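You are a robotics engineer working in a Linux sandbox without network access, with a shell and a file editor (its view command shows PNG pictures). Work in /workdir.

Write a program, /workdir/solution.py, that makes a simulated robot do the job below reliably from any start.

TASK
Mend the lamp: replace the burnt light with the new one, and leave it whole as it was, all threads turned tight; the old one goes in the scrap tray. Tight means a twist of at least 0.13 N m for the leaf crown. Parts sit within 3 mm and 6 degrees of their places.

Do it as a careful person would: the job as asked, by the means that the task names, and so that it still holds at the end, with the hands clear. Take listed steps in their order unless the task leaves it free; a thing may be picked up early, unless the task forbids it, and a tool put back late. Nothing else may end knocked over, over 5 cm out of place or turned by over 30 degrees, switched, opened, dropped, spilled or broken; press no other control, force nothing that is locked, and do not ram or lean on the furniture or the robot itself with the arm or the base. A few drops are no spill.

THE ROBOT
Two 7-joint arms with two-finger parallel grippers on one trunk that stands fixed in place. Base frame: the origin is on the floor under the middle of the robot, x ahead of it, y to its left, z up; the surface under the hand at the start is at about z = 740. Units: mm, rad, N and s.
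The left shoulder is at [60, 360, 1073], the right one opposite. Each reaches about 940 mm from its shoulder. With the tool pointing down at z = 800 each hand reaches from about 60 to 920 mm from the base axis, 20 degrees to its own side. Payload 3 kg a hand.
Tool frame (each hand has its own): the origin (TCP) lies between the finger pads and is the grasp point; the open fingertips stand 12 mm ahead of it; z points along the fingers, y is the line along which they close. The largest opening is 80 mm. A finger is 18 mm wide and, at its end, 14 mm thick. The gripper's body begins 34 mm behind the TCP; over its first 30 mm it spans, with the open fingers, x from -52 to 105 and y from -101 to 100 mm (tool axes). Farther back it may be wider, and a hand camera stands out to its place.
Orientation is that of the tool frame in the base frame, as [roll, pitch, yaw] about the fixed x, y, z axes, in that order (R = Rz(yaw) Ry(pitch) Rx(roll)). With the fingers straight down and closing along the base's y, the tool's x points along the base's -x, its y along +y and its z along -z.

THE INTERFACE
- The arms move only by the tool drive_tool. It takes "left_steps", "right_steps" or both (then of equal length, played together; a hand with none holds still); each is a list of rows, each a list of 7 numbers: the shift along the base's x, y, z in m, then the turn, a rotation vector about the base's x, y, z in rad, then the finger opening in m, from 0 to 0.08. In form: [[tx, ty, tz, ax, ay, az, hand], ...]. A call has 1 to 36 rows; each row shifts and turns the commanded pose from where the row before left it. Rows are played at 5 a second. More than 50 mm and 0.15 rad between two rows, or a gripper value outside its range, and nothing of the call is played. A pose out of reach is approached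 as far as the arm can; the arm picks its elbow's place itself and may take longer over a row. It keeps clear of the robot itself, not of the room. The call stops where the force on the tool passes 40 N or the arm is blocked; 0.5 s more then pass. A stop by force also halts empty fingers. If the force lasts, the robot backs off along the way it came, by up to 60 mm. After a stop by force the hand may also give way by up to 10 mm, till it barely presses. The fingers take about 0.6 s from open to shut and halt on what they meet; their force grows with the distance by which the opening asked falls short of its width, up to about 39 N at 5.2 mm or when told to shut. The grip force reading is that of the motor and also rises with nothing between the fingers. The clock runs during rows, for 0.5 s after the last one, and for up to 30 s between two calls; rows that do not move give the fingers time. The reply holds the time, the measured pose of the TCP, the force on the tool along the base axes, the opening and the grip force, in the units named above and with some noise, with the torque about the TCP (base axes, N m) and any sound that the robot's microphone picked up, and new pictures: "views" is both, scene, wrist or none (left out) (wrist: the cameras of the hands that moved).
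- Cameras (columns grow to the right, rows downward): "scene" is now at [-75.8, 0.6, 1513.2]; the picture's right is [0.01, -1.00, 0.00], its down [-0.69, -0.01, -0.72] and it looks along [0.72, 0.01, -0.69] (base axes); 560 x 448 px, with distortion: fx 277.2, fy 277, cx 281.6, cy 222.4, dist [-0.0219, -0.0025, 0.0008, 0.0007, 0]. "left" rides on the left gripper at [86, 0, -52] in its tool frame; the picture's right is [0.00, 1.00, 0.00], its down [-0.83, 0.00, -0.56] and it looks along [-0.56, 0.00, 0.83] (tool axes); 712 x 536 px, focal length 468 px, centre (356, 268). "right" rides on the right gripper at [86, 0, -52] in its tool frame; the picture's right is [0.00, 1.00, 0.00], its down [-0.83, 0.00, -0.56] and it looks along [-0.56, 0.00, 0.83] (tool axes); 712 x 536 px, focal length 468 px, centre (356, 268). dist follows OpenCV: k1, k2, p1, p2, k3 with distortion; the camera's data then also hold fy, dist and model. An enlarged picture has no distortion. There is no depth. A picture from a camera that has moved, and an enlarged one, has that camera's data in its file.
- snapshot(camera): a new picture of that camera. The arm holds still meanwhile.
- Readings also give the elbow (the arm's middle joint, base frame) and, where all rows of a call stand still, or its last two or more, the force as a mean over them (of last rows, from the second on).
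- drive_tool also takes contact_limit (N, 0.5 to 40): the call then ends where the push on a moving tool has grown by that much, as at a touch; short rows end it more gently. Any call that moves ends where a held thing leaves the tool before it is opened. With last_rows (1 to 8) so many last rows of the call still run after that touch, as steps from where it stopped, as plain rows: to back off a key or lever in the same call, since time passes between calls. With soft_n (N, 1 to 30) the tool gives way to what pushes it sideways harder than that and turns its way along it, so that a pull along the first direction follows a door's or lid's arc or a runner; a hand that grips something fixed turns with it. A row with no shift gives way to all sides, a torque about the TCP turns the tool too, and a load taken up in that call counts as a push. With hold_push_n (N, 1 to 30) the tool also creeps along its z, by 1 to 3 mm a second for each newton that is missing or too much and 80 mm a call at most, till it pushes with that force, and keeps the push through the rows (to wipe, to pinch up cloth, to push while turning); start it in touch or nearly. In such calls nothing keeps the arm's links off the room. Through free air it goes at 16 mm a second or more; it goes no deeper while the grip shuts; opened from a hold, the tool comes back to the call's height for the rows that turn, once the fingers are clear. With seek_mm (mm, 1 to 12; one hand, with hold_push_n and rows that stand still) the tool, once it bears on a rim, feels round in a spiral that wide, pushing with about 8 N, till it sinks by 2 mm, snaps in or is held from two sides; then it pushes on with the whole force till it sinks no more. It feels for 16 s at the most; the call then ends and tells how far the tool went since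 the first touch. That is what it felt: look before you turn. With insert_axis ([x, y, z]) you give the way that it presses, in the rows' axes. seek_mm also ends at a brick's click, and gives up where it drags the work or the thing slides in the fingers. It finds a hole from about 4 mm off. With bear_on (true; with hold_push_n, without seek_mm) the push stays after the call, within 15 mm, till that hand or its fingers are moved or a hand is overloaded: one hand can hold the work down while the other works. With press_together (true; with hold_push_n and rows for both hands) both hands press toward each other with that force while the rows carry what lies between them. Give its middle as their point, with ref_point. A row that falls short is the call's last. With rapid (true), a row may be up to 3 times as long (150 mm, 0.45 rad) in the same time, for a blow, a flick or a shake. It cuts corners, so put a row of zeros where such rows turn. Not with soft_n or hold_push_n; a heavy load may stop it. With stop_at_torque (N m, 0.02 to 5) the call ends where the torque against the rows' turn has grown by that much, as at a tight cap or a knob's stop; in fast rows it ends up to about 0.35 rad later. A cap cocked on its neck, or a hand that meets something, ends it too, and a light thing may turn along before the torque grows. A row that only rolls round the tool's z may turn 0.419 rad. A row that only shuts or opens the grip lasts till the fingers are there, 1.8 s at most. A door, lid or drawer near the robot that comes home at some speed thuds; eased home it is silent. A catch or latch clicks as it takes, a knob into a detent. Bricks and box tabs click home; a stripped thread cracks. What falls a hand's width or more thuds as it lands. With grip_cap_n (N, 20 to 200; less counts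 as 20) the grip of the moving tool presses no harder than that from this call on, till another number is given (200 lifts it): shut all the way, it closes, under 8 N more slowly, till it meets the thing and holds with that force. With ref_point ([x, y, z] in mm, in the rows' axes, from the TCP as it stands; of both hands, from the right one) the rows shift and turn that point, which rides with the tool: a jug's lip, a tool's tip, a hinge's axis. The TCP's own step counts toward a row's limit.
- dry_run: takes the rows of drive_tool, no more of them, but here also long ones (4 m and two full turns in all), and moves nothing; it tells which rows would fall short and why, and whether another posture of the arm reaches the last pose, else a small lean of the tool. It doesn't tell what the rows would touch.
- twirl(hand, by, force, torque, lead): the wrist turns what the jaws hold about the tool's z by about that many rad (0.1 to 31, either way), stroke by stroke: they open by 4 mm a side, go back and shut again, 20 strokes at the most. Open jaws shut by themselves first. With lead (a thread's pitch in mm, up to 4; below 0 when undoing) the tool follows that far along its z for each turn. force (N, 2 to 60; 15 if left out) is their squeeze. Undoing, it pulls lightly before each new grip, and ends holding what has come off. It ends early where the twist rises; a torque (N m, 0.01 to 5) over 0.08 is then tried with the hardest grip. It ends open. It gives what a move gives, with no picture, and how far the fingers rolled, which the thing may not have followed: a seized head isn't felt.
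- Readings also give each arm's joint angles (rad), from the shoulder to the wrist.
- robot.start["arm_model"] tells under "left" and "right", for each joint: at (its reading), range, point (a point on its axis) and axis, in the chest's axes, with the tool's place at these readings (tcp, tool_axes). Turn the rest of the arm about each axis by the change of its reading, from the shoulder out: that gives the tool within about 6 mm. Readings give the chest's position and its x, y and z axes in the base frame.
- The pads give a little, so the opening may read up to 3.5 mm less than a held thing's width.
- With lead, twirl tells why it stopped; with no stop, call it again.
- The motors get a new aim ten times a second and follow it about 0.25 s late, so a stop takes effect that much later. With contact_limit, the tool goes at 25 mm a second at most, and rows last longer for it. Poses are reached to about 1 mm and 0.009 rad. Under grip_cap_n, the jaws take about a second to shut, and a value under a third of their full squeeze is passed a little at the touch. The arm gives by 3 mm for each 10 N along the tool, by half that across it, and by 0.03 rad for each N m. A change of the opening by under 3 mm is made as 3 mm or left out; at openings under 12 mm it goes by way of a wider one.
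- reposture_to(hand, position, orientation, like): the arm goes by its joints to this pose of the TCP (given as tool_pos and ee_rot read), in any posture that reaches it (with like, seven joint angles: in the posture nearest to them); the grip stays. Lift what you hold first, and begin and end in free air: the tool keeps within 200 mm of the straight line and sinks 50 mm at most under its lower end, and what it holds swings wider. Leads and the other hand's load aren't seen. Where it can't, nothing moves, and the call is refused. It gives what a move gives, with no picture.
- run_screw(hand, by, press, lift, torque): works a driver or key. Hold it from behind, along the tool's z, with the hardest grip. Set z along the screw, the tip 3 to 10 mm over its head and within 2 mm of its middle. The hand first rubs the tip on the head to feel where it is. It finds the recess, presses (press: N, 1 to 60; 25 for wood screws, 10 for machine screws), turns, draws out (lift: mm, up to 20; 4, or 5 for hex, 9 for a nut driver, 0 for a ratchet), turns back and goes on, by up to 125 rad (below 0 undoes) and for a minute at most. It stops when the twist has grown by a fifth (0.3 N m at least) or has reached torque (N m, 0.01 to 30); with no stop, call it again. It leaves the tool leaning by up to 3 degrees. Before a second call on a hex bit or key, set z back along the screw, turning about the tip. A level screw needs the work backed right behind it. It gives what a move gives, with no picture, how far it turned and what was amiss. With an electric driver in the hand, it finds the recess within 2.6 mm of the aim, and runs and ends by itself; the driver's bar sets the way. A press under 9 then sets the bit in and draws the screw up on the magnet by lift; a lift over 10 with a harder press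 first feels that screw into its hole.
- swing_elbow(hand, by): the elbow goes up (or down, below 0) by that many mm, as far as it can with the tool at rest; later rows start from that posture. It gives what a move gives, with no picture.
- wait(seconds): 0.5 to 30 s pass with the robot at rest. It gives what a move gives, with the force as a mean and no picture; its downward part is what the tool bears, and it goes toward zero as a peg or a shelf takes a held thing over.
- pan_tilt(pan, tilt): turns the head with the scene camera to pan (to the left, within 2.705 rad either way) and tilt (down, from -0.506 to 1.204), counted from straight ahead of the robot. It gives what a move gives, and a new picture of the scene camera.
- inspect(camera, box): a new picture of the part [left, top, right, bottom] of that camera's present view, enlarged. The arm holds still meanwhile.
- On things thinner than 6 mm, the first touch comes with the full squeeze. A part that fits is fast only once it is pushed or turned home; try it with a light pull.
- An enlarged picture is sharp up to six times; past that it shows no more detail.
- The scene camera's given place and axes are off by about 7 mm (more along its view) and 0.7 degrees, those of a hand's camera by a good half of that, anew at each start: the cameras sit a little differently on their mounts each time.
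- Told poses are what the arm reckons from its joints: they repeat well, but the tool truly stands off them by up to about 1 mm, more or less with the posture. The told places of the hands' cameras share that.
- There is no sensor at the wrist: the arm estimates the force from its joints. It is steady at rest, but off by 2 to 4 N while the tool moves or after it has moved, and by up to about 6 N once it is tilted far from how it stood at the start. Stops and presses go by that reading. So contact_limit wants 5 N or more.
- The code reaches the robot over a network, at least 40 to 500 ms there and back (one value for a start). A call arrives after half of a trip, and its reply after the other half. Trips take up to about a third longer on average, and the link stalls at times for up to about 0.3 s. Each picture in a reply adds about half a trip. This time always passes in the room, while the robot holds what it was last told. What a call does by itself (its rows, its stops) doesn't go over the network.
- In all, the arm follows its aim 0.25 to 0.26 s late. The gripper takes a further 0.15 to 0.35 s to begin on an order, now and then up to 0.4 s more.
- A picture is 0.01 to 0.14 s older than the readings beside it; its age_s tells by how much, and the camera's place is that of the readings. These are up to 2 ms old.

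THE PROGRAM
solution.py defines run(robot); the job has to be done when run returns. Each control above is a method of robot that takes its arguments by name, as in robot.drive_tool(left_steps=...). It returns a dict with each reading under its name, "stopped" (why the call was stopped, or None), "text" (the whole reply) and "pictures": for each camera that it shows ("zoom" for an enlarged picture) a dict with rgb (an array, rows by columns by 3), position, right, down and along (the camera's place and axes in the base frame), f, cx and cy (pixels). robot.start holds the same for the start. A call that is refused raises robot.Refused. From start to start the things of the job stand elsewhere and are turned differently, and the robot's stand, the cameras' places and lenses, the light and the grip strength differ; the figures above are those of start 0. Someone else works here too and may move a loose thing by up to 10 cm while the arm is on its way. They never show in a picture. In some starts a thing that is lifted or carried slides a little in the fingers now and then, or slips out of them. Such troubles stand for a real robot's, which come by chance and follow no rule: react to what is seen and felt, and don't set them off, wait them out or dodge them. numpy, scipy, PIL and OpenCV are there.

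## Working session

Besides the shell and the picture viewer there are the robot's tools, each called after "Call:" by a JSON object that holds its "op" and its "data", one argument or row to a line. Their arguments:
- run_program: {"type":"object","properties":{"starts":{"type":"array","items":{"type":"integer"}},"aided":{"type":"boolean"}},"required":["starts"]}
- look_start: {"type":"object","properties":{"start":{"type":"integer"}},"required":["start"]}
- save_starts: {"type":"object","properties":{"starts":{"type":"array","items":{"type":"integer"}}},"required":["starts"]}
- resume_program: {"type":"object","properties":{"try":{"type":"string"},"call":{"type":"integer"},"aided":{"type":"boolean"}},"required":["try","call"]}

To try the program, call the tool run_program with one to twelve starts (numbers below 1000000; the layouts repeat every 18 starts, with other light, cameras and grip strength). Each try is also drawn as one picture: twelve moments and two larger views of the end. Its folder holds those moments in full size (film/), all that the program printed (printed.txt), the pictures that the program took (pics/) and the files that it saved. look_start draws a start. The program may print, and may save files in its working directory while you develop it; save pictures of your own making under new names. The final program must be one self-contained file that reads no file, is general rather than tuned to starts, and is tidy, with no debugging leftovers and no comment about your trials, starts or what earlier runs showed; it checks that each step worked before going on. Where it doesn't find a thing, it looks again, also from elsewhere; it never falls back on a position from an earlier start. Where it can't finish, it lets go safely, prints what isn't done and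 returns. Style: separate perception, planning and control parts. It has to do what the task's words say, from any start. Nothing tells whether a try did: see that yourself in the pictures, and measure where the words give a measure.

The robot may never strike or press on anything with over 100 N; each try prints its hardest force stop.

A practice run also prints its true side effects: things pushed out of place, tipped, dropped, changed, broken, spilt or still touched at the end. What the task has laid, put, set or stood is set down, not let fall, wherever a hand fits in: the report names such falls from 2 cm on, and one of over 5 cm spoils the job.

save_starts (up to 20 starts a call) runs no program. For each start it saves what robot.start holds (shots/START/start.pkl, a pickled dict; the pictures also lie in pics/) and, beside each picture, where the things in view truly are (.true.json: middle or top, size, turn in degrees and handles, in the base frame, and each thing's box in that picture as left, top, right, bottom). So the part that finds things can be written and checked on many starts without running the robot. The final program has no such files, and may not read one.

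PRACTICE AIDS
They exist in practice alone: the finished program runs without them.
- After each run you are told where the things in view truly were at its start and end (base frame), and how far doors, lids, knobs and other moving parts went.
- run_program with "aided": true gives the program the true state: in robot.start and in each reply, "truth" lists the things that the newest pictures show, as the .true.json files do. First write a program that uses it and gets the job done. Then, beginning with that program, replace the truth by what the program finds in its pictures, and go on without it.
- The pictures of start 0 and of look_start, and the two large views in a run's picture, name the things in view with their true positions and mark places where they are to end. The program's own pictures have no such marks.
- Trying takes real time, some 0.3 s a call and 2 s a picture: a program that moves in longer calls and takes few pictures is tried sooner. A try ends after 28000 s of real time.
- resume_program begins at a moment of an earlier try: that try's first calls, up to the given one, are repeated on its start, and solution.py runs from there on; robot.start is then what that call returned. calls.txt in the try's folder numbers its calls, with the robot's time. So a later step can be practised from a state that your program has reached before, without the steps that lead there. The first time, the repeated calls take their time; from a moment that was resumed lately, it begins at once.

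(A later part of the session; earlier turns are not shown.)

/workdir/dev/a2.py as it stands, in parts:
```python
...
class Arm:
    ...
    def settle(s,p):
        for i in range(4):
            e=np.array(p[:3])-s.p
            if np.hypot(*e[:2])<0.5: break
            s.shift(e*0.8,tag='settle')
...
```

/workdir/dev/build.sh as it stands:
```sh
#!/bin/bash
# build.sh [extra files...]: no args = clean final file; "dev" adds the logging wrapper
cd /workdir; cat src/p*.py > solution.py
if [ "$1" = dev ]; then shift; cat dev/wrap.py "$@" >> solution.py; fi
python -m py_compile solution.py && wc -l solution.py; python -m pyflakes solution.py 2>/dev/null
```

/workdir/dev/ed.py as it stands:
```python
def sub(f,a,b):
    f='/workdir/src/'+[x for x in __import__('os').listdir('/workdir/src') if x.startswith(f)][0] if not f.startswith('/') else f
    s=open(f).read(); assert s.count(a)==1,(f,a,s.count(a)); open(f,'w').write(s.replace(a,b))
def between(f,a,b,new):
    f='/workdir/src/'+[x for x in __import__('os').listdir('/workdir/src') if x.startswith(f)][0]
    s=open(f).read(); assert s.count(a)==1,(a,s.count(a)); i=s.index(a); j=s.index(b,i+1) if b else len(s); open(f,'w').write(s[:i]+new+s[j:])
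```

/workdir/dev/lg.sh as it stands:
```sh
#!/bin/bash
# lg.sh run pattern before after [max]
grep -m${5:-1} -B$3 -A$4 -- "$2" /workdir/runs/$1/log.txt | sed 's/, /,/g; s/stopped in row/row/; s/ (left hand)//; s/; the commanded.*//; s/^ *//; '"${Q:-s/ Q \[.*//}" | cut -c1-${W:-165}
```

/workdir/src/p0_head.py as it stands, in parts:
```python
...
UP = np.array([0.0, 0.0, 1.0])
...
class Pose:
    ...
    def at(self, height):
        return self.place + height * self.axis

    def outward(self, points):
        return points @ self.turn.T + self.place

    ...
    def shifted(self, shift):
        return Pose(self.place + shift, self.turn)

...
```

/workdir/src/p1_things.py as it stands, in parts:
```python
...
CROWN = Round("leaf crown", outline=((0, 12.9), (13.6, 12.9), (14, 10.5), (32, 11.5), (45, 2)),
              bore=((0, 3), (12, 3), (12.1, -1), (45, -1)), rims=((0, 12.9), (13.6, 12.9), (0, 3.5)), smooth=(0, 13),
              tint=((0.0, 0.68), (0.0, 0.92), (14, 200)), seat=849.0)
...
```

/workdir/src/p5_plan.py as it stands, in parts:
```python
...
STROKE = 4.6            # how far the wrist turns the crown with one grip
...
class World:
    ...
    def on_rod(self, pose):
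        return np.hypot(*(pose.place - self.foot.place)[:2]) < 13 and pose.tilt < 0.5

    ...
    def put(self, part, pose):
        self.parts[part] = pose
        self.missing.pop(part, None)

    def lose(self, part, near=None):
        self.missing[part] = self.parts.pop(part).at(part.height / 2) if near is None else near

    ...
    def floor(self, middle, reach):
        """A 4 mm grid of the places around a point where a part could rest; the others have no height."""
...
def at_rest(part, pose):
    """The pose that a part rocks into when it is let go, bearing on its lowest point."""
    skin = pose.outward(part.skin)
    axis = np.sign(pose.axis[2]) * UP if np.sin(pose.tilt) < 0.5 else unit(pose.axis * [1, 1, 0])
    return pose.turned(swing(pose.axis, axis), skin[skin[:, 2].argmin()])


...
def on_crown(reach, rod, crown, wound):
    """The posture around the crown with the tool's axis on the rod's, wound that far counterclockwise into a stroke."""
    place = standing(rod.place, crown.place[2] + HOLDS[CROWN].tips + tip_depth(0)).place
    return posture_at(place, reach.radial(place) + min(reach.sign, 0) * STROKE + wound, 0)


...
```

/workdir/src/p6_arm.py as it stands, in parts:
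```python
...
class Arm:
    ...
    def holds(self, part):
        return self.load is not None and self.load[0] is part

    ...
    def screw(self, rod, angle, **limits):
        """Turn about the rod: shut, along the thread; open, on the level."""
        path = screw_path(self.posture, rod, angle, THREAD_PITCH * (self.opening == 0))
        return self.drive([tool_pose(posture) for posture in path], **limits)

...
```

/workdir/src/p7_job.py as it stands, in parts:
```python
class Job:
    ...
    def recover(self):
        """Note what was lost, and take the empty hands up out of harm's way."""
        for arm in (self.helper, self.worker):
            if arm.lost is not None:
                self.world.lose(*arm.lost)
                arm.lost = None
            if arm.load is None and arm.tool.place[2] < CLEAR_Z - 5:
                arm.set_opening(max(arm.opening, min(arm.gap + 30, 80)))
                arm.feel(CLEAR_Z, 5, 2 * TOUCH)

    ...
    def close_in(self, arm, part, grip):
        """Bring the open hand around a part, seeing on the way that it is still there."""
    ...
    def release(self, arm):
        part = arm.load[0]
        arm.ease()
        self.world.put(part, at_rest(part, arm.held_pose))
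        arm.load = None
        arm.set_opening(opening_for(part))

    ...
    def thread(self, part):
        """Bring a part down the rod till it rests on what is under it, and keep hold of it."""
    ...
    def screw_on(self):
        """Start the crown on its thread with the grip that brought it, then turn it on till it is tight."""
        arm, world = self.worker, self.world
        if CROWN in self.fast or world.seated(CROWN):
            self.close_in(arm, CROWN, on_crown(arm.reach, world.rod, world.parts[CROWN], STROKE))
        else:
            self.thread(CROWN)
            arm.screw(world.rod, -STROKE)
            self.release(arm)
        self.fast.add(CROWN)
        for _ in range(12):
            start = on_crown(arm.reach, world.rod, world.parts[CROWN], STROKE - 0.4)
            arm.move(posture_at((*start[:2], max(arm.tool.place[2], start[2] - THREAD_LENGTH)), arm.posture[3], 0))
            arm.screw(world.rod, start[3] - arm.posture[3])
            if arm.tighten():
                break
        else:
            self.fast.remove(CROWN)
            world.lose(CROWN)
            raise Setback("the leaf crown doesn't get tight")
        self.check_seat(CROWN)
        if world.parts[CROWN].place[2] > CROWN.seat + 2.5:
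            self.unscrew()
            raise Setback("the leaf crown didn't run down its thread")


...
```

```bash
cd /workdir && cat src/p2*.py src/p3*.py src/p4*.py
```

```text
# ======================================================================================
# Perception
# ======================================================================================

FINGERS_ROW = 380       # the hand's own fingers show below this row of its camera's picture
FINGERTIPS = np.array([[8.0, -45.0, 10.4], [8.0, 45.0, 10.4]])      # on their edges, in the open hand's frame


def sample(image, pixels):
    """The image's values at a table of pixels."""
    if not pixels.size:
        return np.zeros(pixels.shape[:2] + image.shape[2:])
    return cv2.remap(image, np.nan_to_num(pixels).astype(np.float32), None, cv2.INTER_LINEAR,
                     borderMode=cv2.BORDER_REPLICATE)


class View:
    """A picture with its camera: where points of the room fall in it, and the other way round."""

    def __init__(self, picture, mount=np.zeros(6), balance=np.ones(3)):
        self.rgb, self.balance = picture["rgb"], balance
        self.told = Pose(np.array(picture["position"], float),
                         np.array([picture["right"], picture["down"], picture["along"]], float).T)
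        self.position = self.told.outward(mount[:3])
        self.axes = turn_by(mount[3:]) @ self.told.turn.T
        self.focal = np.array([picture["f"], picture.get("fy", picture["f"])], float)
        self.centre = np.array([picture["cx"], picture["cy"]], float) - 0.5
        self.radial = np.asarray(picture.get("dist", (0, 0)), float)[:2]
        self.size = np.array(self.rgb.shape[1::-1])
        self.known = {}         # round things, with their poses, that may hide others
        self.rough = False      # whether it shows no more than a silhouette

    def depth(self, points):
        return (points - self.position) @ self.axes[2]

    def project(self, points):
        local = (points - self.position) @ self.axes.T
        flat = local[..., :2] / np.maximum(local[..., 2:], 1.0)
        if self.radial.any():
            square = np.minimum((flat ** 2).sum(-1, keepdims=True), 3.0)
            flat = flat * (1 + self.radial[0] * square + self.radial[1] * square ** 2)
        return flat * self.focal + self.centre

    def rays(self, pixels):
        flat = bent = (np.asarray(pixels, float) - self.centre) / self.focal
        for _ in range(4 * bool(self.radial.any())):
            square = (flat ** 2).sum(-1, keepdims=True)
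            flat = bent / (1 + self.radial[0] * square + self.radial[1] * square ** 2)
        return np.concatenate([flat, np.ones_like(flat[..., :1])], -1) @ self.axes

    def on_level(self, pixels, z):
        rays = self.rays(pixels)
        return self.position + rays * ((z - self.position[2]) / np.minimum(rays[..., 2], -1e-3))[..., None]

    def inside(self, pixels, margin=0):
        return ((pixels >= margin) & (pixels <= self.size - 1 - margin)).all(-1)

    def colours(self, pixels):
        """The white-balanced colours at the pixels."""
        return sample(self.rgb, pixels) * self.balance.astype(np.float32)

    def shows(self, points, tint):
        """Which points of a table of points are seen in that tint."""
        pixels = self.project(points)
        return self.inside(pixels) & has_tint(self.colours(pixels), tint)

    def with_picture(self, rgb, rough=False):
        view = copy.copy(self)
        view.rgb, view.size, view.rough = rgb, np.array(rgb.shape[1::-1]), rough
        view.__dict__.pop("grain", None)
        return view

    def above_fingers(self):
        return self.with_picture(self.rgb[:FINGERS_ROW])

    def silhouette(self, shape, others=(), smoothing=3):
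        """The same view, showing only a soft mask of what has the shape's tint and is none of the others."""
        mask = has_tint(cv2.blur(self.rgb, (3, 3)) * self.balance, shape.tint).astype(np.uint8)
        for other, pose in others:
            mask[self.patch(other, pose)] = 0
        mask = cv2.medianBlur(cv2.morphologyEx(mask, cv2.MORPH_OPEN, np.ones((3, 3))), smoothing).astype(np.float32)
        return self.with_picture(np.dstack([cv2.GaussianBlur(100 * mask, (0, 0), 2.0)] * 3), rough=True)

    def overlook(self, shape, pose):
        """Count the outline of a known thing as no edge."""
        outline = cv2.morphologyEx(self.patch(shape, pose).astype(np.uint8), cv2.MORPH_GRADIENT, np.ones((9, 9)))
        self.grain[outline > 0] = 0

    def patch(self, shape, pose):
        """The mask of the pixels that a thing covers."""
        points, mask = pose.outward(shape.skin), np.zeros(self.rgb.shape[:2], np.uint8)
        if self.depth(points).min() > 20:
            cv2.fillConvexPoly(mask, cv2.convexHull(self.project(points).round().astype(np.int32)), 1)
        return mask > 0

    @cached_property
    def grain(self):
        """For each pixel, the way that an edge runs there (as a doubled angle), from 0 to 1 long."""
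        smooth = cv2.GaussianBlur(self.rgb.astype(np.float32), (0, 0), 1.0)
        across, down = (cv2.Sobel(smooth, cv2.CV_32F, k, 1 - k, scale=0.125) for k in (1, 0))
        sums = np.dstack([(across ** 2 - down ** 2).sum(2), 2 * (across * down).sum(2), (across ** 2 + down ** 2).sum(2)])
        sums = cv2.GaussianBlur(sums, (0, 0), 0.8)
        return sums[..., :2] / (sums[..., 2:] + 25.0)


def level_grid(low, high, step, z):
    xs, ys = (np.arange(a, b, step) for a, b in zip(low, high))
    return np.stack([*np.meshgrid(xs, ys, indexing="ij"), np.full((len(xs), len(ys)), z)], -1)


def has_tint(colours, tint):
    red, green, blue = np.moveaxis(colours + 4.0, -1, 0)
    return np.all([(low <= value) & (value <= high) for value, (low, high) in zip((red / green, blue / green, green), tint)], 0)


def white_balance(pictures):
    """The gains that give the mat, which fills most of the table, its usual colour."""
    grid, colours = level_grid((450, -250), (850, 450), 8, TABLE_Z), []
    for view in map(View, pictures):
        pixels = view.project(grid)
        colours.append(view.colours(pixels)[view.inside(pixels)])
    return np.array([80, 98, 120]) / np.median(np.concatenate(colours), 0)


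def mat_texture(view, grid):
    """The mat's mottling laid flat on the grid, and where it is seen."""
    pixels = view.project(grid)
    colours = cv2.GaussianBlur(view.colours(pixels), (0, 0), 1.0)
    seen = (view.inside(pixels, 3) & has_tint(colours, MAT_TINT)).astype(np.uint8)
    seen = cv2.erode(cv2.morphologyEx(seen, cv2.MORPH_CLOSE, np.ones((5, 5))), np.ones((9, 9)))
    light = np.log(colours.sum(-1) + 10)
    return light - cv2.GaussianBlur(light, (0, 0), 4.0), seen


def match_mat(views, half=18, reach=24):
    """Pixel pairs that show the same spot of the mat: (first view, second view, pixels, pixels)."""
    middles = np.array([view.on_level(view.centre, TABLE_Z)[:2] for view in views])
    low = middles.min(0) - 260
    grid = level_grid(low, middles.max(0) + 260, 1.0, TABLE_Z)
    maps = [mat_texture(view, grid) for view in views]
    whole = [cv2.erode(seen, np.ones((2 * half + 1,) * 2)) for _, seen in maps]
    wide, pairs = half + reach, []
    for a, b in itertools.combinations(range(len(views)), 2):
        spots = []
        for i, j in np.argwhere((whole[a] & whole[b])[wide:-wide:28, wide:-wide:28]) * 28 + wide:
            fit = cv2.matchTemplate(maps[b][0][i - wide:i + wide + 1, j - wide:j + wide + 1],
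                                    maps[a][0][i - half:i + half + 1, j - half:j + half + 1], cv2.TM_CCOEFF_NORMED)
            u, v = np.unravel_index(fit.argmax(), fit.shape)
            if fit[u, v] > 0.6 and 0 < min(u, v) and max(u, v) < 2 * reach:
                spots.append([i, j, i + u - reach + peak_offset(*fit[u - 1:u + 2, v]),
                              j + v - reach + peak_offset(*fit[u, v - 1:v + 2])])
        if len(spots) >= 4:
            spots = np.array(spots).reshape(-1, 2, 2) + low
            spots = np.concatenate([spots, np.full((len(spots), 2, 1), TABLE_Z)], -1)
            pairs.append((a, b, views[a].project(spots[:, 0]), views[b].project(spots[:, 1])))
    return pairs


def peak_offset(before, at, after):
    """Where a parabola through three even samples peaks, counted from the middle one."""
    return np.clip(0.5 * (after - before) / np.maximum(2 * at - before - after, 1e-9), -0.5, 0.5)


def fingertip_rows(views, tips):
    """The rows at which the edges of the open fingertips show, near where the last view expects those points."""
    pixels, steps = views[-1].project(tips), np.arange(-25, 25, 0.25)
    colours = np.median([view.colours(pixels[:, None] + steps[:, None] * [0, 1] + [aside, 0])
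                         for view in views for aside in range(-8, 9, 2)], 0)
    return pixels[:, 1] + steps[4:-4][np.linalg.norm(colours[:, 8:] - colours[:, :-8], axis=-1).argmax(1)]


def calibrate_mount(pictures, tool, balance):
    """How a hand camera truly sits on its mount (shift and turn), or None if the pictures don't tell.

    The same spots of the flat mat must come out at the same place from every posture of the hand,
    and the fingertips must show where they are. The tool's pose is that of the last picture.
    """
    pairs, tips = match_mat([View(picture, balance=balance) for picture in pictures]), tool.outward(FINGERTIPS)
    if len({index for pair in pairs for index in pair[:2]}) < 4:
        return None

    def views_for(unknown):
        return [View(picture, unknown[:6]) for picture in pictures]

    def misses(unknown, rows):
        views = views_for(unknown)

        def spot(view, pixels):
            near = view.on_level(pixels, TABLE_Z)[:, :2] - views[1].position[:2]
            return view.on_level(pixels, TABLE_Z + unknown[6] + near @ unknown[7:])[:, :2]

        gaps = [(spot(views[a], first) - spot(views[b], second)).ravel() for a, b, first, second in pairs]
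        if rows is not None:
            gaps.append(80 * (views[-1].project(tips)[:, 1] - rows).mean(keepdims=True))
        return np.concatenate(gaps + [unknown * [0.05, 0.05, 0.05, 30, 30, 30, 1.0, 300, 300]])

    solve = partial(least_squares, misses, loss="soft_l1", f_scale=0.4, x_scale=[1] * 3 + [0.003] * 3 + [1] + [0.003] * 2)
    rough = solve(np.zeros(9), args=(None,)).x      # the mount, then the mat's height and slope
    fit = solve(rough, args=(fingertip_rows(views_for(rough), tips),))
    return fit.x[:6] if np.median(np.abs(fit.fun)) < 0.7 else None


@dataclass
class Fit:
    pose: Pose
    support: float      # grows with the length of edge that the pictures bear out
    agreement: float    # the share of its edges that they bear out


def outline_in(view, shape, pose):
    """Points around a shape's silhouette, and its directions there (in the shape's own frame)."""
    pixels = view.project(pose.outward(shape.skin))
    hull = cv2.convexHull(pixels.astype(np.float32), returnPoints=False)[:, 0]
    hull = np.append(hull, hull[0])
    lengths = np.linalg.norm(np.diff(pixels[hull], axis=0), axis=1) * max(view.depth(pose.place), 1.0) / view.focal[0]
    around = np.append(0, np.cumsum(lengths))
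    steps = np.arange(0.5, min(around[-1], 400), 1.6)
    points = np.stack([np.interp(steps, around, values) for values in shape.skin[hull].T], -1)
    return points, unit(np.diff(shape.skin[hull], axis=0))[np.searchsorted(around, steps) - 1]


def edges_in(view, shape, pose):
    """A shape's edge points in the room, with their pixels and the edge normals there."""
    points, directions = outline_in(view, shape, pose) if view.rough else shape.edges(pose.inward(view.position))
    points, directions = pose.outward(points), directions @ pose.turn.T
    for other, where in view.known.items():
        if other is not shape and np.hypot(*(where.place - pose.place)[:2]) < 120:
            seen = ~other.hides(where.inward(points), where.inward(view.position))
            points, directions = points[seen], directions[seen]
    pixels = view.project(points)
    return points, pixels, unit(view.project(points + 0.1 * directions) - pixels)[:, ::-1] * [1, -1]


def edge_match(shape, pose, views, shifts=np.zeros((1, 3))):
    """How the pictures' edges follow the shape's, for each shift: the support and the agreement of a Fit."""
    total, count = 0.0, 0
    for view in views:
        points, _, normals = edges_in(view, shape, pose)
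        pixels = view.project(points + shifts[:, None])
        wanted = np.stack([normals[:, 0] ** 2 - normals[:, 1] ** 2, 2 * normals[:, 0] * normals[:, 1]], -1)
        seen = view.inside(pixels)
        total, count = total + ((sample(view.grain, pixels) * wanted).sum(2) * seen).sum(1), count + seen.sum(1)
    return total - 0.2 * count, total / np.maximum(count, 25)


def nearest_edges(view, pixels, normals, reach):
    """For each pixel, how far along its normal the picture has an edge, and how clear that is (0 to 1)."""
    steps = np.arange(-reach - 1.5, reach + 1.6, 0.5)
    line = pixels[:, None] + steps[:, None] * normals[:, None]
    along = (normals[:, ::-1] * [1, -1])[:, None]
    colours = sum(view.colours(line + k * along) for k in (-1.5, -0.5, 0.5, 1.5)) / 4
    slope = np.linalg.norm(colours[:, 4:] + colours[:, 3:-1] - colours[:, 1:-3] - colours[:, :-4], axis=-1) / 3
    before, at, after, steps = slope[:, :-2], slope[:, 1:-1], slope[:, 2:], steps[3:-3]
    clear = (at >= before) * (at >= after) * at ** 2 / (at ** 2 + 36.0)
    best = np.arange(len(at)), (clear * at ** 0.3 * np.exp(-(steps / reach) ** 2)).argmax(1)
    return steps[best[1]] + peak_offset(before[best], at[best], after[best]), clear[best] * view.inside(pixels, 4)


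def leeway(shifts, turns=(0, 0, 0), axes=np.eye(3)):
    """How far a fit may move a pose along and about three axes: a row of shift and turn for each."""
    return np.kron(np.eye(2), axes.T) * np.concatenate([shifts, turns])[:, None]


def refine(shape, pose, views, play):
    """The pose near the given one at which the shape's edges lie on those in the pictures."""
    moved = np.zeros(len(play))
    for reach in (6, 4, 3, 2, 2):
        pivot, slopes, misses, weights = pose.at(shape.height / 2), [], [], []
        for view in views:
            points, pixels, normals = edges_in(view, shape, pose)
            miss, clear = nearest_edges(view, pixels, normals, reach)
            motion = play[:, None, :3] + np.cross(play[:, None, 3:], points - pivot)
            slopes.append(((view.project(points + 0.01 * motion) - pixels) * normals).sum(-1).T / 0.01)
            misses.append(miss)
            weights.append(clear)
        slopes, misses, weights = map(np.concatenate, (slopes, misses, weights))
        step = np.zeros(len(play))
        for scale in (reach, reach / 2, reach / 4, reach / 4):
            trust = weights / (1 + ((misses - slopes @ step) / scale) ** 2)
            step = np.linalg.solve(slopes.T * trust @ slopes + np.eye(len(play)), slopes.T * trust @ misses - moved)
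        moved += step
        pose = pose.turned(step @ play[:, 3:], pivot).shifted(step @ play[:, :3])
    return pose


def disc(reach, step, first=np.eye(3)[0], second=np.eye(3)[1]):
    """Shifts that cover a disc in the plane of two directions."""
    ticks = step * np.arange(-(reach // step), reach // step + 1)
    grid = np.stack(np.meshgrid(ticks, ticks), -1).reshape(-1, 2)
    return grid[np.hypot(*grid.T) <= reach] @ np.array([first, second])


def best_fit(shape, guesses, shifts, views, play, tries=2):
    """The best fit that starts from one of the guesses, moved by one of the shifts."""
    scores = np.array([edge_match(shape, guess, views, shifts)[0] for guess in guesses])
    fits = []
    for _ in range(tries):
        guess, shift = np.unravel_index(scores.argmax(), scores.shape)
        scores[guess, np.linalg.norm(shifts - shifts[shift], axis=1) < 4] = -np.inf
        pose = refine(shape, guesses[guess].shifted(shifts[shift]), views, play)
        fits.append(Fit(pose, *np.ravel(edge_match(shape, pose, views))))
    return max(fits, key=lambda fit: fit.support)


def looks_right(part, fit, views):
    """Whether the edges and the colours in the pictures bear a fitted part out."""
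    for view in views:
        patch = view.patch(part, fit.pose)
        for other, pose in view.known.items():
            if other is not part and view.depth(pose.at(other.height / 2)) < view.depth(fit.pose.at(part.height / 2)) - 20:
                patch &= ~view.patch(other, pose)
        if patch.sum() < 100 or has_tint(view.rgb[patch] * view.balance, part.tint).mean() < 0.35:
            return False
    return fit.agreement > (0.27 if part in (SHADE, CROWN) else 0.36)


def find_again(part, pose, views, reach=10):
    """The part's pose if it still rests about where and as it was thought to, else None."""
    level = np.sin(pose.tilt) < 0.05
    fit = best_fit(part, [pose], disc(reach, 0.8), views, leeway((5, 5, 0.3 if level else 1), [0.004 if level else 0.1] * 3))
    return fit.pose if looks_right(part, fit, views) else None


def find_on_rod(part, rod, views):
    """The pose of a part that sits at any height on the rod, or None."""
    shifts = disc(4.3 if part in (DIFFUSER, SHADE) else 2.2, 0.7)[:, None] + np.arange(0, ROD_TOP - part.seat + 1)[:, None] * UP
    fit = best_fit(part, [standing(rod.place, part.seat)], shifts.reshape(-1, 3), views, leeway((2, 2, 2), (0.005, 0.005, 0)))
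    return fit.pose if looks_right(part, fit, views) else None


def light_is_covered(rod, view):
    """Whether the diffuser is seen down on the foot, rather than the light inside it."""
    diffuser, light = (best_fit(part, [rod], disc(2.2, 0.7), [view], leeway((0.5, 0.5, 0.2))) for part in (DIFFUSER, NEW_LIGHT))
    return diffuser.support > max(light.support, 17)


def pose_in_hand(part, pose, tool, view, resting):
    """The pose of a held part, or None if it isn't there.

    One picture tells little of depth, so the plainest story that fits it is taken: a part that still rests has
    at most been pushed sideways, and a lifted one has stayed put, or else has slid down and turned between the pads.
    """
    across = unit(np.cross(tool.turn[:, 1], UP))
    play = partial(leeway, axes=np.stack([across, tool.turn[:, 1], UP], 1))
    views = [view, view.silhouette(part, smoothing=21)] if part is SHADE else [view]
    turned = [pose.turned(angle * tool.turn[:, 1], tool.place) for angle in np.linspace(-0.48, 0.48, 17)]
    put = play((1, 0.3, 0.1), (0.002,) * 3) if resting else play((0.1, 0.3, 0.7), (0.003, 0.006, 0.003))
    stories = [(1.0, [pose], np.zeros((1, 3)), put),
               (1.8 if resting else 1.1, turned, np.arange(-14, 8, 0.5)[:, None] * UP, play((0.2, 0.5, 3), (0.01, 0.04, 0.01))),
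               (1.8 if resting else 1.5, turned, disc(14, 1.0, across, UP), play((3, 1, 3), (0.01, 0.05, 0.01)))]
    fits = [(best_fit(part, guesses, shifts, views, give, min(len(guesses), 4)), doubt) for doubt, guesses, shifts, give in stories]
    fit, _ = max(fits, key=lambda entry: entry[0].support / entry[1] - 10 * entry[1])
    return fit.pose if looks_right(part, fit, [view]) else None


def upside_down(part, pose):
    return pose.turned(np.pi * pose.turn[:, 0], pose.at(part.height / 2))


def diodes_on_top(pose, views):
    """The pose of the new light, turned over if need be, so that the face with the eight diodes is its top."""
    sides = [(face, view) for face in (pose, upside_down(NEW_LIGHT, pose)) for view in views]
    face, view = max(sides, key=lambda side: side[0].axis @ unit(side[1].position - side[0].place))
    angles = np.linspace(0, 2 * np.pi, 64, endpoint=False)
    blue = view.colours(view.project(face.outward(LED_RING * heading(angles[None]) + NEW_LIGHT.height * UP)))[0, :, 2]
    return face if abs(blue @ np.exp(8j * angles)) > 0.035 * blue.sum() else upside_down(NEW_LIGHT, face)


def peaks(grid, strength, least, apart, most):
    """The grid's points at which the strength peaks, the strongest first."""
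    strength = strength.copy()
    for _ in range(most):
        if strength.max() < least:
            return
        spot = grid[np.unravel_index(strength.argmax(), strength.shape)]
        strength[np.linalg.norm((grid - spot)[..., :2], axis=-1) < apart] = 0
        yield spot


def find_part(part, views, floor, others, grounds):
    """The pose of a part that stands or lies in any way on the floor (a 4 mm grid of points), or None.

    Others and grounds list known things with their poses: those that it isn't on, and those that it may be on.
    """
    views = [view.above_fingers() for view in views]
    masks = [view.silhouette(part, others) for view in views]
    for view, (shape, pose) in itertools.product(views + masks, [*others, *grounds]):
        view.overlook(shape, pose)
    middles = floor + min(part.height / 2, part.radius) * UP
    tinted = np.min([np.where(mask.inside(mask.project(middles)), sample(mask.rgb, mask.project(middles))[..., 0], 0)
                     for mask in masks], 0)
    fits = []
    for spot in peaks(floor, cv2.GaussianBlur(tinted, (0, 0), part.radius / 7) * np.isfinite(floor[..., 2]), 33, 28, 8):
        step = np.clip(min(view.depth(spot) for view in views) / 150, 1.3, 2.5)
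        upright = Pose(spot)
        lying = [Pose(spot + part.radius * UP - part.height / 2 * heading(way), turn_by(np.pi / 2 * heading(way + np.pi / 2)))
                 for way in np.linspace(0, 2 * np.pi, 32, endpoint=False)]
        for guesses, play in (([upright], leeway((5, 5, 1))), ([upside_down(part, upright)], leeway((5, 5, 1))),
                              ([upright, upside_down(part, upright)] + lying, leeway((5, 5, 2), (0.1, 0.1, 0.2)))):
            fit = best_fit(part, guesses, disc(18, step), views + masks, play, tries=min(len(guesses), 4))
            fit.support *= 1.0 if len(guesses) == 1 else 0.93
            fits.append(fit)
    fits = [fit for fit in fits if fit.agreement > 0.4 and looks_right(part, fit, views)]
    if not fits:
        return None
    pose = max(fits, key=lambda fit: fit.support).pose
    return diodes_on_top(pose, views) if part is NEW_LIGHT else pose


def spot_lamp(view):
    """Roughly where the whole lamp stands, or None: green over amber over a pale foot, with mat around it."""
    grid = level_grid((350, -500), (1000, 700), 4, 0.0)
    signs = [(CROWN.tint, [(0, 0, z) for z in (856, 866, 876)]),
             (SHADE.tint, [(0, y, z) for y in (-14, 14) for z in (785, 805, 825)]),
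             (FOOT.tint, [(x, y, FOOT_TOP) for x in (-35, 0, 35) for y in (-40, 40)]),
             (MAT_TINT, [100 * heading(way) + TABLE_Z * UP for way in np.linspace(1.5, 4.8, 8)])]
    strength = np.prod([np.mean([view.shows(grid + point, tint) for point in points], 0) for tint, points in signs], 0)
    return next(peaks(grid + TABLE_Z * UP, cv2.GaussianBlur(strength, (0, 0), 1.0), 0.15, 1, 1), None)


def fit_block(block, guesses, reach, views):
    """The pose of the foot or the tray, within reach of one of the guesses, or None."""
    views = [view.above_fingers() for view in views]
    fit = best_fit(block, guesses, disc(reach, 1.5), views, leeway((5, 5, 0.05), (0, 0, 0.05)), tries=3)
    inner = fit.pose.outward(block.edges()[0] * [0.85, 0.85, 1])[None]
    tinted = max(view.shows(inner, block.tint).mean() for view in views)
    return fit.pose if fit.agreement > 0.42 and tinted > 0.3 else None


def find_foot(spot, views):
    return fit_block(FOOT, [standing(spot, TABLE_Z, yaw) for yaw in np.linspace(-0.75, 0.8, 24)], 55, views)


def sight_foot(foot, view):
    """The pose of the foot if it still stands about there, centred under the rod's tip where that shows, else None."""
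    foot = fit_block(FOOT, [foot], 6, [view])
    if foot is None:
        return None
    rod = best_fit(ROD, [standing(foot.place, FOOT_TOP)], disc(3, 0.4), [view], leeway((3, 3, 0.05)))
    return foot.shifted((rod.pose.place - foot.place) * [1, 1, 0]) if rod.agreement > 0.55 else foot


def find_tray(view):
    grid = level_grid((350, -600), (1000, 700), 5, TABLE_Z + TRAY.height / 2)
    for spot in peaks(grid, cv2.GaussianBlur(view.shows(grid, TRAY.tint).astype(float), (0, 0), 6), 0.4, 90, 3):
        pose = fit_block(TRAY, [standing(spot, TABLE_Z, yaw) for yaw in np.linspace(0, np.pi, 40, endpoint=False)], 24, [view])
        if pose is not None:
            return pose
    return None


def bare_mat(view, grid):
    """Where on the grid a view shows the bare mat: the largest stretch of its tint."""
    tinted = view.with_picture(cv2.blur(view.rgb, (3, 3))).shows(grid, MAT_TINT).astype(np.uint8)
    regions = cv2.connectedComponents(cv2.erode(tinted, np.ones((3, 3))), connectivity=4)[1]
    largest = regions == np.bincount(regions.ravel(), minlength=2)[1:].argmax() + 1
    return cv2.dilate(largest.astype(np.uint8), np.ones((3, 3))) > 0
```

```bash
cd /workdir/dev && python - <<'E'
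from ed import *
sub('p5','''    def lose(self, part, near=None):''','''    def settle(self, part, pose):
        """Note a part that was let go in that pose: off the rod, it bears on the ground under it."""
        pose = at_rest(part, pose)
        fall = pose.outward(part.skin)[:, 2].min() - self.floor(pose.at(part.height / 2), 1)[0, 0, 2]
        self.put(part, pose.shifted(-fall * UP) if abs(fall) < 10 and not self.on_rod(pose) else pose)

    def lose(self, part, near=None):''')
sub('p7','self.world.put(part, at_rest(part, arm.held_pose))','self.world.settle(part, arm.held_pose)')
sub('p7','''        """Note what was lost, and take the empty hands up out of harm's way."""''','''        """Note what was lost, let go of what is fast, and take the empty hands up out of harm's way."""''')
sub('p7','''                arm.lost = None
            if arm.load is None and''','''                arm.lost = None
            if any(map(arm.holds, self.fast)):
                self.release(arm)
            if arm.load is None and''')
sub('p7','''            self.close_in(arm, CROWN, on_crown(arm.reach, world.rod, world.parts[CROWN], STROKE))
        else:
            self.thread(CROWN)
            arm.screw(world.rod, -STROKE)
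            self.release(arm)
        self.fast.add(CROWN)
        for _ in range(12):
''','''            self.close_in(arm, CROWN, on_crown(arm.reach, world.rod, world.parts[CROWN], STROKE))
        else:
            self.thread(CROWN)
        self.fast.add(CROWN)
        if arm.holds(CROWN):
            arm.screw(world.rod, -STROKE)
            self.release(arm)
        for stroke in range(12):
''')
sub('p7','''        if world.parts[CROWN].place[2] > CROWN.seat + 2.5:''','''        if stroke < 5 and world.parts[CROWN].place[2] > CROWN.seat + 2.5:''')
E
cd /workdir && dev/build.sh dev; grep -c . runs/013_start16/log.txt; grep -n "DRY" runs/013_start16/log.txt | head -3 | cut -c1-330; grep -c DRY runs/013*/log.txt
```

```text
1842 solution.py
501
270:   DRY left left hand would fall short: row 8, 9, 10 (row 8: joint 5, 6 at its end (1 is at the shoulder); short by 12.0 mm and 0.017 rad; another posture of the arm reaches the last pose)
271:   DRY left left hand would fall short: row 9, 11 (row 9: joint 5, 6 at its end (1 is at the shoulder); short by 35.0 mm and 0.052 rad; another posture of the arm reaches the last pose)
272:   DRY left left hand would fall short: row 3, 4, 5, 6, 7, 8, 9 (row 3: joint 5, 6 at its end (1 is at the shoulder); short by 34.0 mm and 0.087 rad; another posture of the arm reaches the last pose)
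runs/013_start10/log.txt:0
runs/013_start11/log.txt:0
runs/013_start12/log.txt:0
runs/013_start13/log.txt:0
runs/013_start14/log.txt:0
runs/013_start15/log.txt:0
runs/013_start16/log.txt:200
runs/013_start17/log.txt:0
runs/013_start18/log.txt:0
runs/013_start21/log.txt:0
runs/013_start8/log.txt:3
runs/013_start9/log.txt:0
```

Call:
{"op": "run_program", "data": {
  "starts": [16,21,19,20,22,23,24,25,29,34,39,52],
  "aided": true
}}

```text
start 16: the program ran to its end; ended at 624 s after 398 calls; force stops 0; side effects: none; picture: runs/014_start16/film.png
truly, at the start (base frame, mm): citrine shade middle [785.0, 160.0, 804.0], turned -90.0 degrees; brass collar middle [785.0, 160.0, 842.0], turned -90.0 degrees; new light middle [664.0, 30.0, 748.0], turned -27.0 degrees; leaf crown middle [785.0, 160.0, 871.0], turned -90.0 degrees; scrap tray top [775.0, -90.0, 744.0], turned -90.0 degrees; marble lamp foot middle [785.0, 160.0, 800.0], turned -90.0 degrees
truly, at the end (base frame, mm): citrine shade middle [785.0, 160.0, 804.0], turned -97.0 degrees; brass collar middle [785.0, 160.0, 842.0], turned -91.0 degrees; leaf crown middle [785.0, 160.0, 871.0], turned 36.0 degrees; burnt light middle [775.0, -90.0, 752.0], turned -44.0 degrees; scrap tray top [776.0, -91.0, 744.0], turned -90.0 degrees
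380 citrine shade isn't where it was; 619 done: the lamp is mended;

start 21: the program ran to its end; ended at 699 s after 415 calls; force stops 0; side effects: none; picture: runs/014_start21/film.png
truly, at the start (base frame, mm): citrine shade middle [785.0, 10.0, 804.0], turned -90.0 degrees; brass collar middle [785.0, 10.0, 842.0], turned -90.0 degrees; new light middle [649.0, -52.0, 748.0], turned 151.0 degrees; leaf crown middle [785.0, 10.0, 871.0], turned -90.0 degrees; scrap tray top [761.0, -230.0, 744.0], turned -56.0 degrees; scrap tray middle [761.0, -230.0, 751.0], turned -56.0 degrees
truly, at the end (base frame, mm): citrine shade middle [785.0, 10.0, 804.0], turned -88.0 degrees; brass collar middle [785.0, 9.0, 842.0], turned -87.0 degrees; leaf crown middle [785.0, 10.0, 871.0], turned 40.0 degrees; burnt light middle [762.0, -231.0, 752.0], turned -22.0 degrees; scrap tray top [761.0, -230.0, 744.0], turned -56.0 degrees
381 new light isn't where it was; 693 done: the lamp is mended;

start 19: the program ran to its end; ended at 946 s after 493 calls; force stops 0; side effects: none; picture: runs/014_start19/film.png
truly, at the start (base frame, mm): citrine shade middle [635.0, 10.0, 804.0], turned -90.0 degrees; brass collar middle [635.0, 10.0, 842.0], turned -90.0 degrees; new light middle [669.0, -133.0, 748.0], turned 95.0 degrees; leaf crown middle [635.0, 10.0, 871.0], turned -90.0 degrees; scrap tray top [625.0, -240.0, 744.0], turned -90.0 degrees; marble lamp foot middle [635.0, 10.0, 800.0], turned -90.0 degrees; scrap tray middle [625.0, -240.0, 751.0], turned -90.0 degrees
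truly, at the end (base frame, mm): frosted diffuser middle [610.0, 236.0, 770.0], turned -71.0 degrees; citrine shade middle [707.0, 165.0, 776.0], turned -75.0 degrees; brass collar middle [490.0, 92.0, 747.0], turned -90.0 degrees; new light middle [669.0, -133.0, 748.0], turned 95.0 degrees; leaf crown middle [538.0, -125.0, 762.0], turned 135.0 degrees; burnt light middle [634.0, 11.0, 777.0], turned -86.0 degrees; scrap tray top [625.0, -240.0, 744.0], turned -90.0 degrees
320 burnt light didn't come out; 385 burnt light didn't come out; 931 not done: put the burnt light in the scrap tray; fit the new;

start 20: the program ran to its end; ended at 611 s after 358 calls; force stops 0; side effects: none; picture: runs/014_start20/film.png
truly, at the start (base frame, mm): citrine shade middle [685.0, 110.0, 804.0], turned -90.0 degrees; brass collar middle [685.0, 110.0, 842.0], turned -90.0 degrees; new light middle [752.0, -86.0, 748.0], turned 58.0 degrees; leaf crown middle [685.0, 110.0, 871.0], turned -90.0 degrees; scrap tray top [644.0, -128.0, 744.0], turned 126.0 degrees; scrap tray middle [644.0, -128.0, 751.0], turned 126.0 degrees; marble lamp foot middle [685.0, 110.0, 800.0], turned -90.0 degrees
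truly, at the end (base frame, mm): citrine shade middle [685.0, 110.0, 804.0], turned -91.0 degrees; brass collar middle [686.0, 109.0, 842.0], turned -91.0 degrees; leaf crown middle [685.0, 110.0, 871.0], turned 32.0 degrees; burnt light middle [644.0, -128.0, 752.0], turned 23.0 degrees; scrap tray top [644.0, -129.0, 744.0], turned 126.0 degrees
605 done: the lamp is mended;

start 22: the program ran to its end; ended at 669 s after 418 calls; force stops 0; side effects: none; picture: runs/014_start22/film.png
truly, at the start (base frame, mm): citrine shade middle [785.0, 160.0, 804.0], turned -90.0 degrees; brass collar middle [785.0, 160.0, 842.0], turned -90.0 degrees; new light middle [645.0, 48.0, 748.0], turned 108.0 degrees; leaf crown middle [785.0, 160.0, 871.0], turned -90.0 degrees; scrap tray top [775.0, -90.0, 744.0], turned -90.0 degrees; scrap tray middle [775.0, -90.0, 751.0], turned -90.0 degrees
truly, at the end (base frame, mm): citrine shade middle [785.0, 160.0, 804.0], turned -93.0 degrees; brass collar middle [785.0, 160.0, 842.0], turned -92.0 degrees; leaf crown middle [785.0, 160.0, 871.0], turned 26.0 degrees; burnt light middle [775.0, -89.0, 752.0], turned -46.0 degrees; scrap tray top [775.0, -90.0, 744.0], turned -90.0 degrees
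307 new light isn't where it was; 408 citrine shade slipped out of the hand; 664 done: the lamp is mended;

start 23: the program ran to its end; ended at 652 s after 386 calls; force stops 0; side effects: none; picture: runs/014_start23/film.png
truly, at the start (base frame, mm): citrine shade middle [735.0, 110.0, 804.0], turned -90.0 degrees; brass collar middle [735.0, 110.0, 842.0], turned -90.0 degrees; new light middle [754.0, -18.0, 748.0], turned 24.0 degrees; leaf crown middle [735.0, 110.0, 871.0], turned -90.0 degrees; scrap tray top [725.0, -140.0, 744.0], turned -90.0 degrees; scrap tray middle [725.0, -140.0, 751.0], turned -90.0 degrees
truly, at the end (base frame, mm): citrine shade middle [734.0, 111.0, 804.0], turned -93.0 degrees; brass collar middle [734.0, 110.0, 842.0], turned -90.0 degrees; leaf crown middle [735.0, 110.0, 871.0], turned 22.0 degrees; burnt light middle [725.0, -138.0, 752.0], turned -50.0 degrees; scrap tray top [726.0, -140.0, 744.0], turned -90.0 degrees
646 done: the lamp is mended;

start 24: the program ran to its end; ended at 655 s after 367 calls; force stops 0; side effects: none; picture: runs/014_start24/film.png
truly, at the start (base frame, mm): citrine shade middle [635.0, 160.0, 804.0], turned -90.0 degrees; brass collar middle [635.0, 160.0, 842.0], turned -90.0 degrees; new light middle [523.0, 114.0, 748.0], turned 66.0 degrees; leaf crown middle [635.0, 160.0, 871.0], turned -90.0 degrees; scrap tray top [519.0, -16.0, 744.0], turned -107.0 degrees; scrap tray middle [519.0, -16.0, 751.0], turned -107.0 degrees; marble lamp foot middle [635.0, 160.0, 800.0], turned -90.0 degrees
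truly, at the end (base frame, mm): citrine shade middle [635.0, 158.0, 804.0], turned -89.0 degrees; brass collar middle [635.0, 159.0, 842.0], turned -89.0 degrees; leaf crown middle [635.0, 160.0, 871.0], turned 20.0 degrees; burnt light middle [519.0, -16.0, 752.0], turned 21.0 degrees; scrap tray top [519.0, -16.0, 744.0], turned -107.0 degrees
650 done: the lamp is mended;

start 25: the program ran to its end; ended at 737 s after 377 calls; force stops 0; side effects: none; picture: runs/014_start25/film.png
truly, at the start (base frame, mm): citrine shade middle [685.0, 10.0, 804.0], turned -90.0 degrees; brass collar middle [685.0, 10.0, 842.0], turned -90.0 degrees; new light middle [596.0, 124.0, 748.0], turned -78.0 degrees; leaf crown middle [685.0, 10.0, 871.0], turned -90.0 degrees; scrap tray top [675.0, -240.0, 744.0], turned -90.0 degrees; scrap tray middle [675.0, -240.0, 751.0], turned -90.0 degrees; marble lamp foot middle [685.0, 10.0, 800.0], turned -90.0 degrees
truly, at the end (base frame, mm): citrine shade middle [685.0, 10.0, 804.0], turned -87.0 degrees; brass collar middle [685.0, 9.0, 842.0], turned -88.0 degrees; leaf crown middle [685.0, 10.0, 871.0], turned 31.0 degrees; burnt light middle [676.0, -240.0, 752.0], turned -8.0 degrees; scrap tray top [675.0, -241.0, 744.0], turned -90.0 degrees
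730 done: the lamp is mended;

start 29: the program ran to its end; ended at 791 s after 458 calls; force stops 0; side effects: none; picture: runs/014_start29/film.png
truly, at the start (base frame, mm): citrine shade middle [785.0, 10.0, 804.0], turned -90.0 degrees; brass collar middle [785.0, 10.0, 842.0], turned -90.0 degrees; new light middle [654.0, -220.0, 748.0], turned -146.0 degrees; leaf crown middle [785.0, 10.0, 871.0], turned -90.0 degrees; scrap tray top [807.0, -127.0, 744.0], turned -109.0 degrees
truly, at the end (base frame, mm): citrine shade middle [785.0, 10.0, 804.0], turned -90.0 degrees; brass collar middle [784.0, 11.0, 842.0], turned -90.0 degrees; leaf crown middle [785.0, 11.0, 871.0], turned 49.0 degrees; burnt light middle [809.0, -128.0, 752.0], turned -34.0 degrees; scrap tray top [807.0, -127.0, 744.0], turned -109.0 degrees
785 done: the lamp is mended;

start 34: the program ran to its end; ended at 662 s after 362 calls; force stops 0; side effects: none; picture: runs/014_start34/film.png
truly, at the start (base frame, mm): citrine shade middle [785.0, 160.0, 804.0], turned -90.0 degrees; brass collar middle [785.0, 160.0, 842.0], turned -90.0 degrees; new light middle [664.0, 30.0, 748.0], turned -27.0 degrees; leaf crown middle [785.0, 160.0, 871.0], turned -90.0 degrees; scrap tray top [775.0, -90.0, 744.0], turned -90.0 degrees; marble lamp foot middle [785.0, 160.0, 800.0], turned -90.0 degrees
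truly, at the end (base frame, mm): citrine shade middle [784.0, 160.0, 804.0], turned -90.0 degrees; brass collar middle [785.0, 160.0, 842.0], turned -90.0 degrees; leaf crown middle [785.0, 160.0, 871.0], turned 25.0 degrees; burnt light middle [774.0, -91.0, 752.0], turned -44.0 degrees; scrap tray top [776.0, -91.0, 744.0], turned -90.0 degrees
656 done: the lamp is mended;

start 39: the program ran to its end; ended at 723 s after 390 calls; force stops 0; side effects: none; picture: runs/014_start39/film.png
truly, at the start (base frame, mm): citrine shade middle [785.0, 10.0, 804.0], turned -90.0 degrees; brass collar middle [785.0, 10.0, 842.0], turned -90.0 degrees; new light middle [649.0, -52.0, 748.0], turned 151.0 degrees; leaf crown middle [785.0, 10.0, 871.0], turned -90.0 degrees; scrap tray top [761.0, -230.0, 744.0], turned -56.0 degrees; scrap tray middle [761.0, -230.0, 751.0], turned -56.0 degrees; marble lamp foot middle [785.0, 10.0, 800.0], turned -90.0 degrees
truly, at the end (base frame, mm): citrine shade middle [785.0, 9.0, 804.0], turned -90.0 degrees; brass collar middle [785.0, 10.0, 842.0], turned -90.0 degrees; leaf crown middle [785.0, 10.0, 871.0], turned 32.0 degrees; burnt light middle [762.0, -229.0, 752.0], turned -24.0 degrees; scrap tray top [761.0, -230.0, 744.0], turned -56.0 degrees
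716 done: the lamp is mended;

start 52: the program ran to its end; ended at 750 s after 365 calls; force stops 0; side effects: none; picture: runs/014_start52/film.png
truly, at the start (base frame, mm): citrine shade middle [785.0, 160.0, 804.0], turned -90.0 degrees; brass collar middle [785.0, 160.0, 842.0], turned -90.0 degrees; new light middle [664.0, 30.0, 748.0], turned -27.0 degrees; leaf crown middle [785.0, 160.0, 871.0], turned -90.0 degrees; scrap tray top [775.0, -90.0, 744.0], turned -90.0 degrees; scrap tray middle [775.0, -90.0, 751.0], turned -90.0 degrees
truly, at the end (base frame, mm): citrine shade middle [786.0, 161.0, 804.0], turned -91.0 degrees; brass collar middle [785.0, 160.0, 842.0], turned -93.0 degrees; leaf crown middle [785.0, 160.0, 871.0], turned 20.0 degrees; burnt light middle [774.0, -90.0, 752.0], turned -45.0 degrees; scrap tray top [776.0, -91.0, 744.0], turned -90.0 degrees
743 done: the lamp is mended;
```

```bash
cd /workdir; W=190 dev/lg.sh 014_start19 "pull_light>grasp" 6 32 1
```

```text
(no output)
```

```bash
cd /workdir && W=190 dev/lg.sh 014_start25 "pull_light>grasp" 3 24 1; grep -c DRY runs/014*/log.txt | tr '\n' ' '
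```

```text
runs/014_start16/log.txt:10 runs/014_start19/log.txt:0 runs/014_start20/log.txt:0 runs/014_start21/log.txt:0 runs/014_start22/log.txt:0 runs/014_start23/log.txt:0 runs/014_start24/log.txt:0 runs/014_start25/log.txt:0 runs/014_start29/log.txt:0 runs/014_start34/log.txt:0 runs/014_start39/log.txt:0 runs/014_start52/log.txt:1 
```

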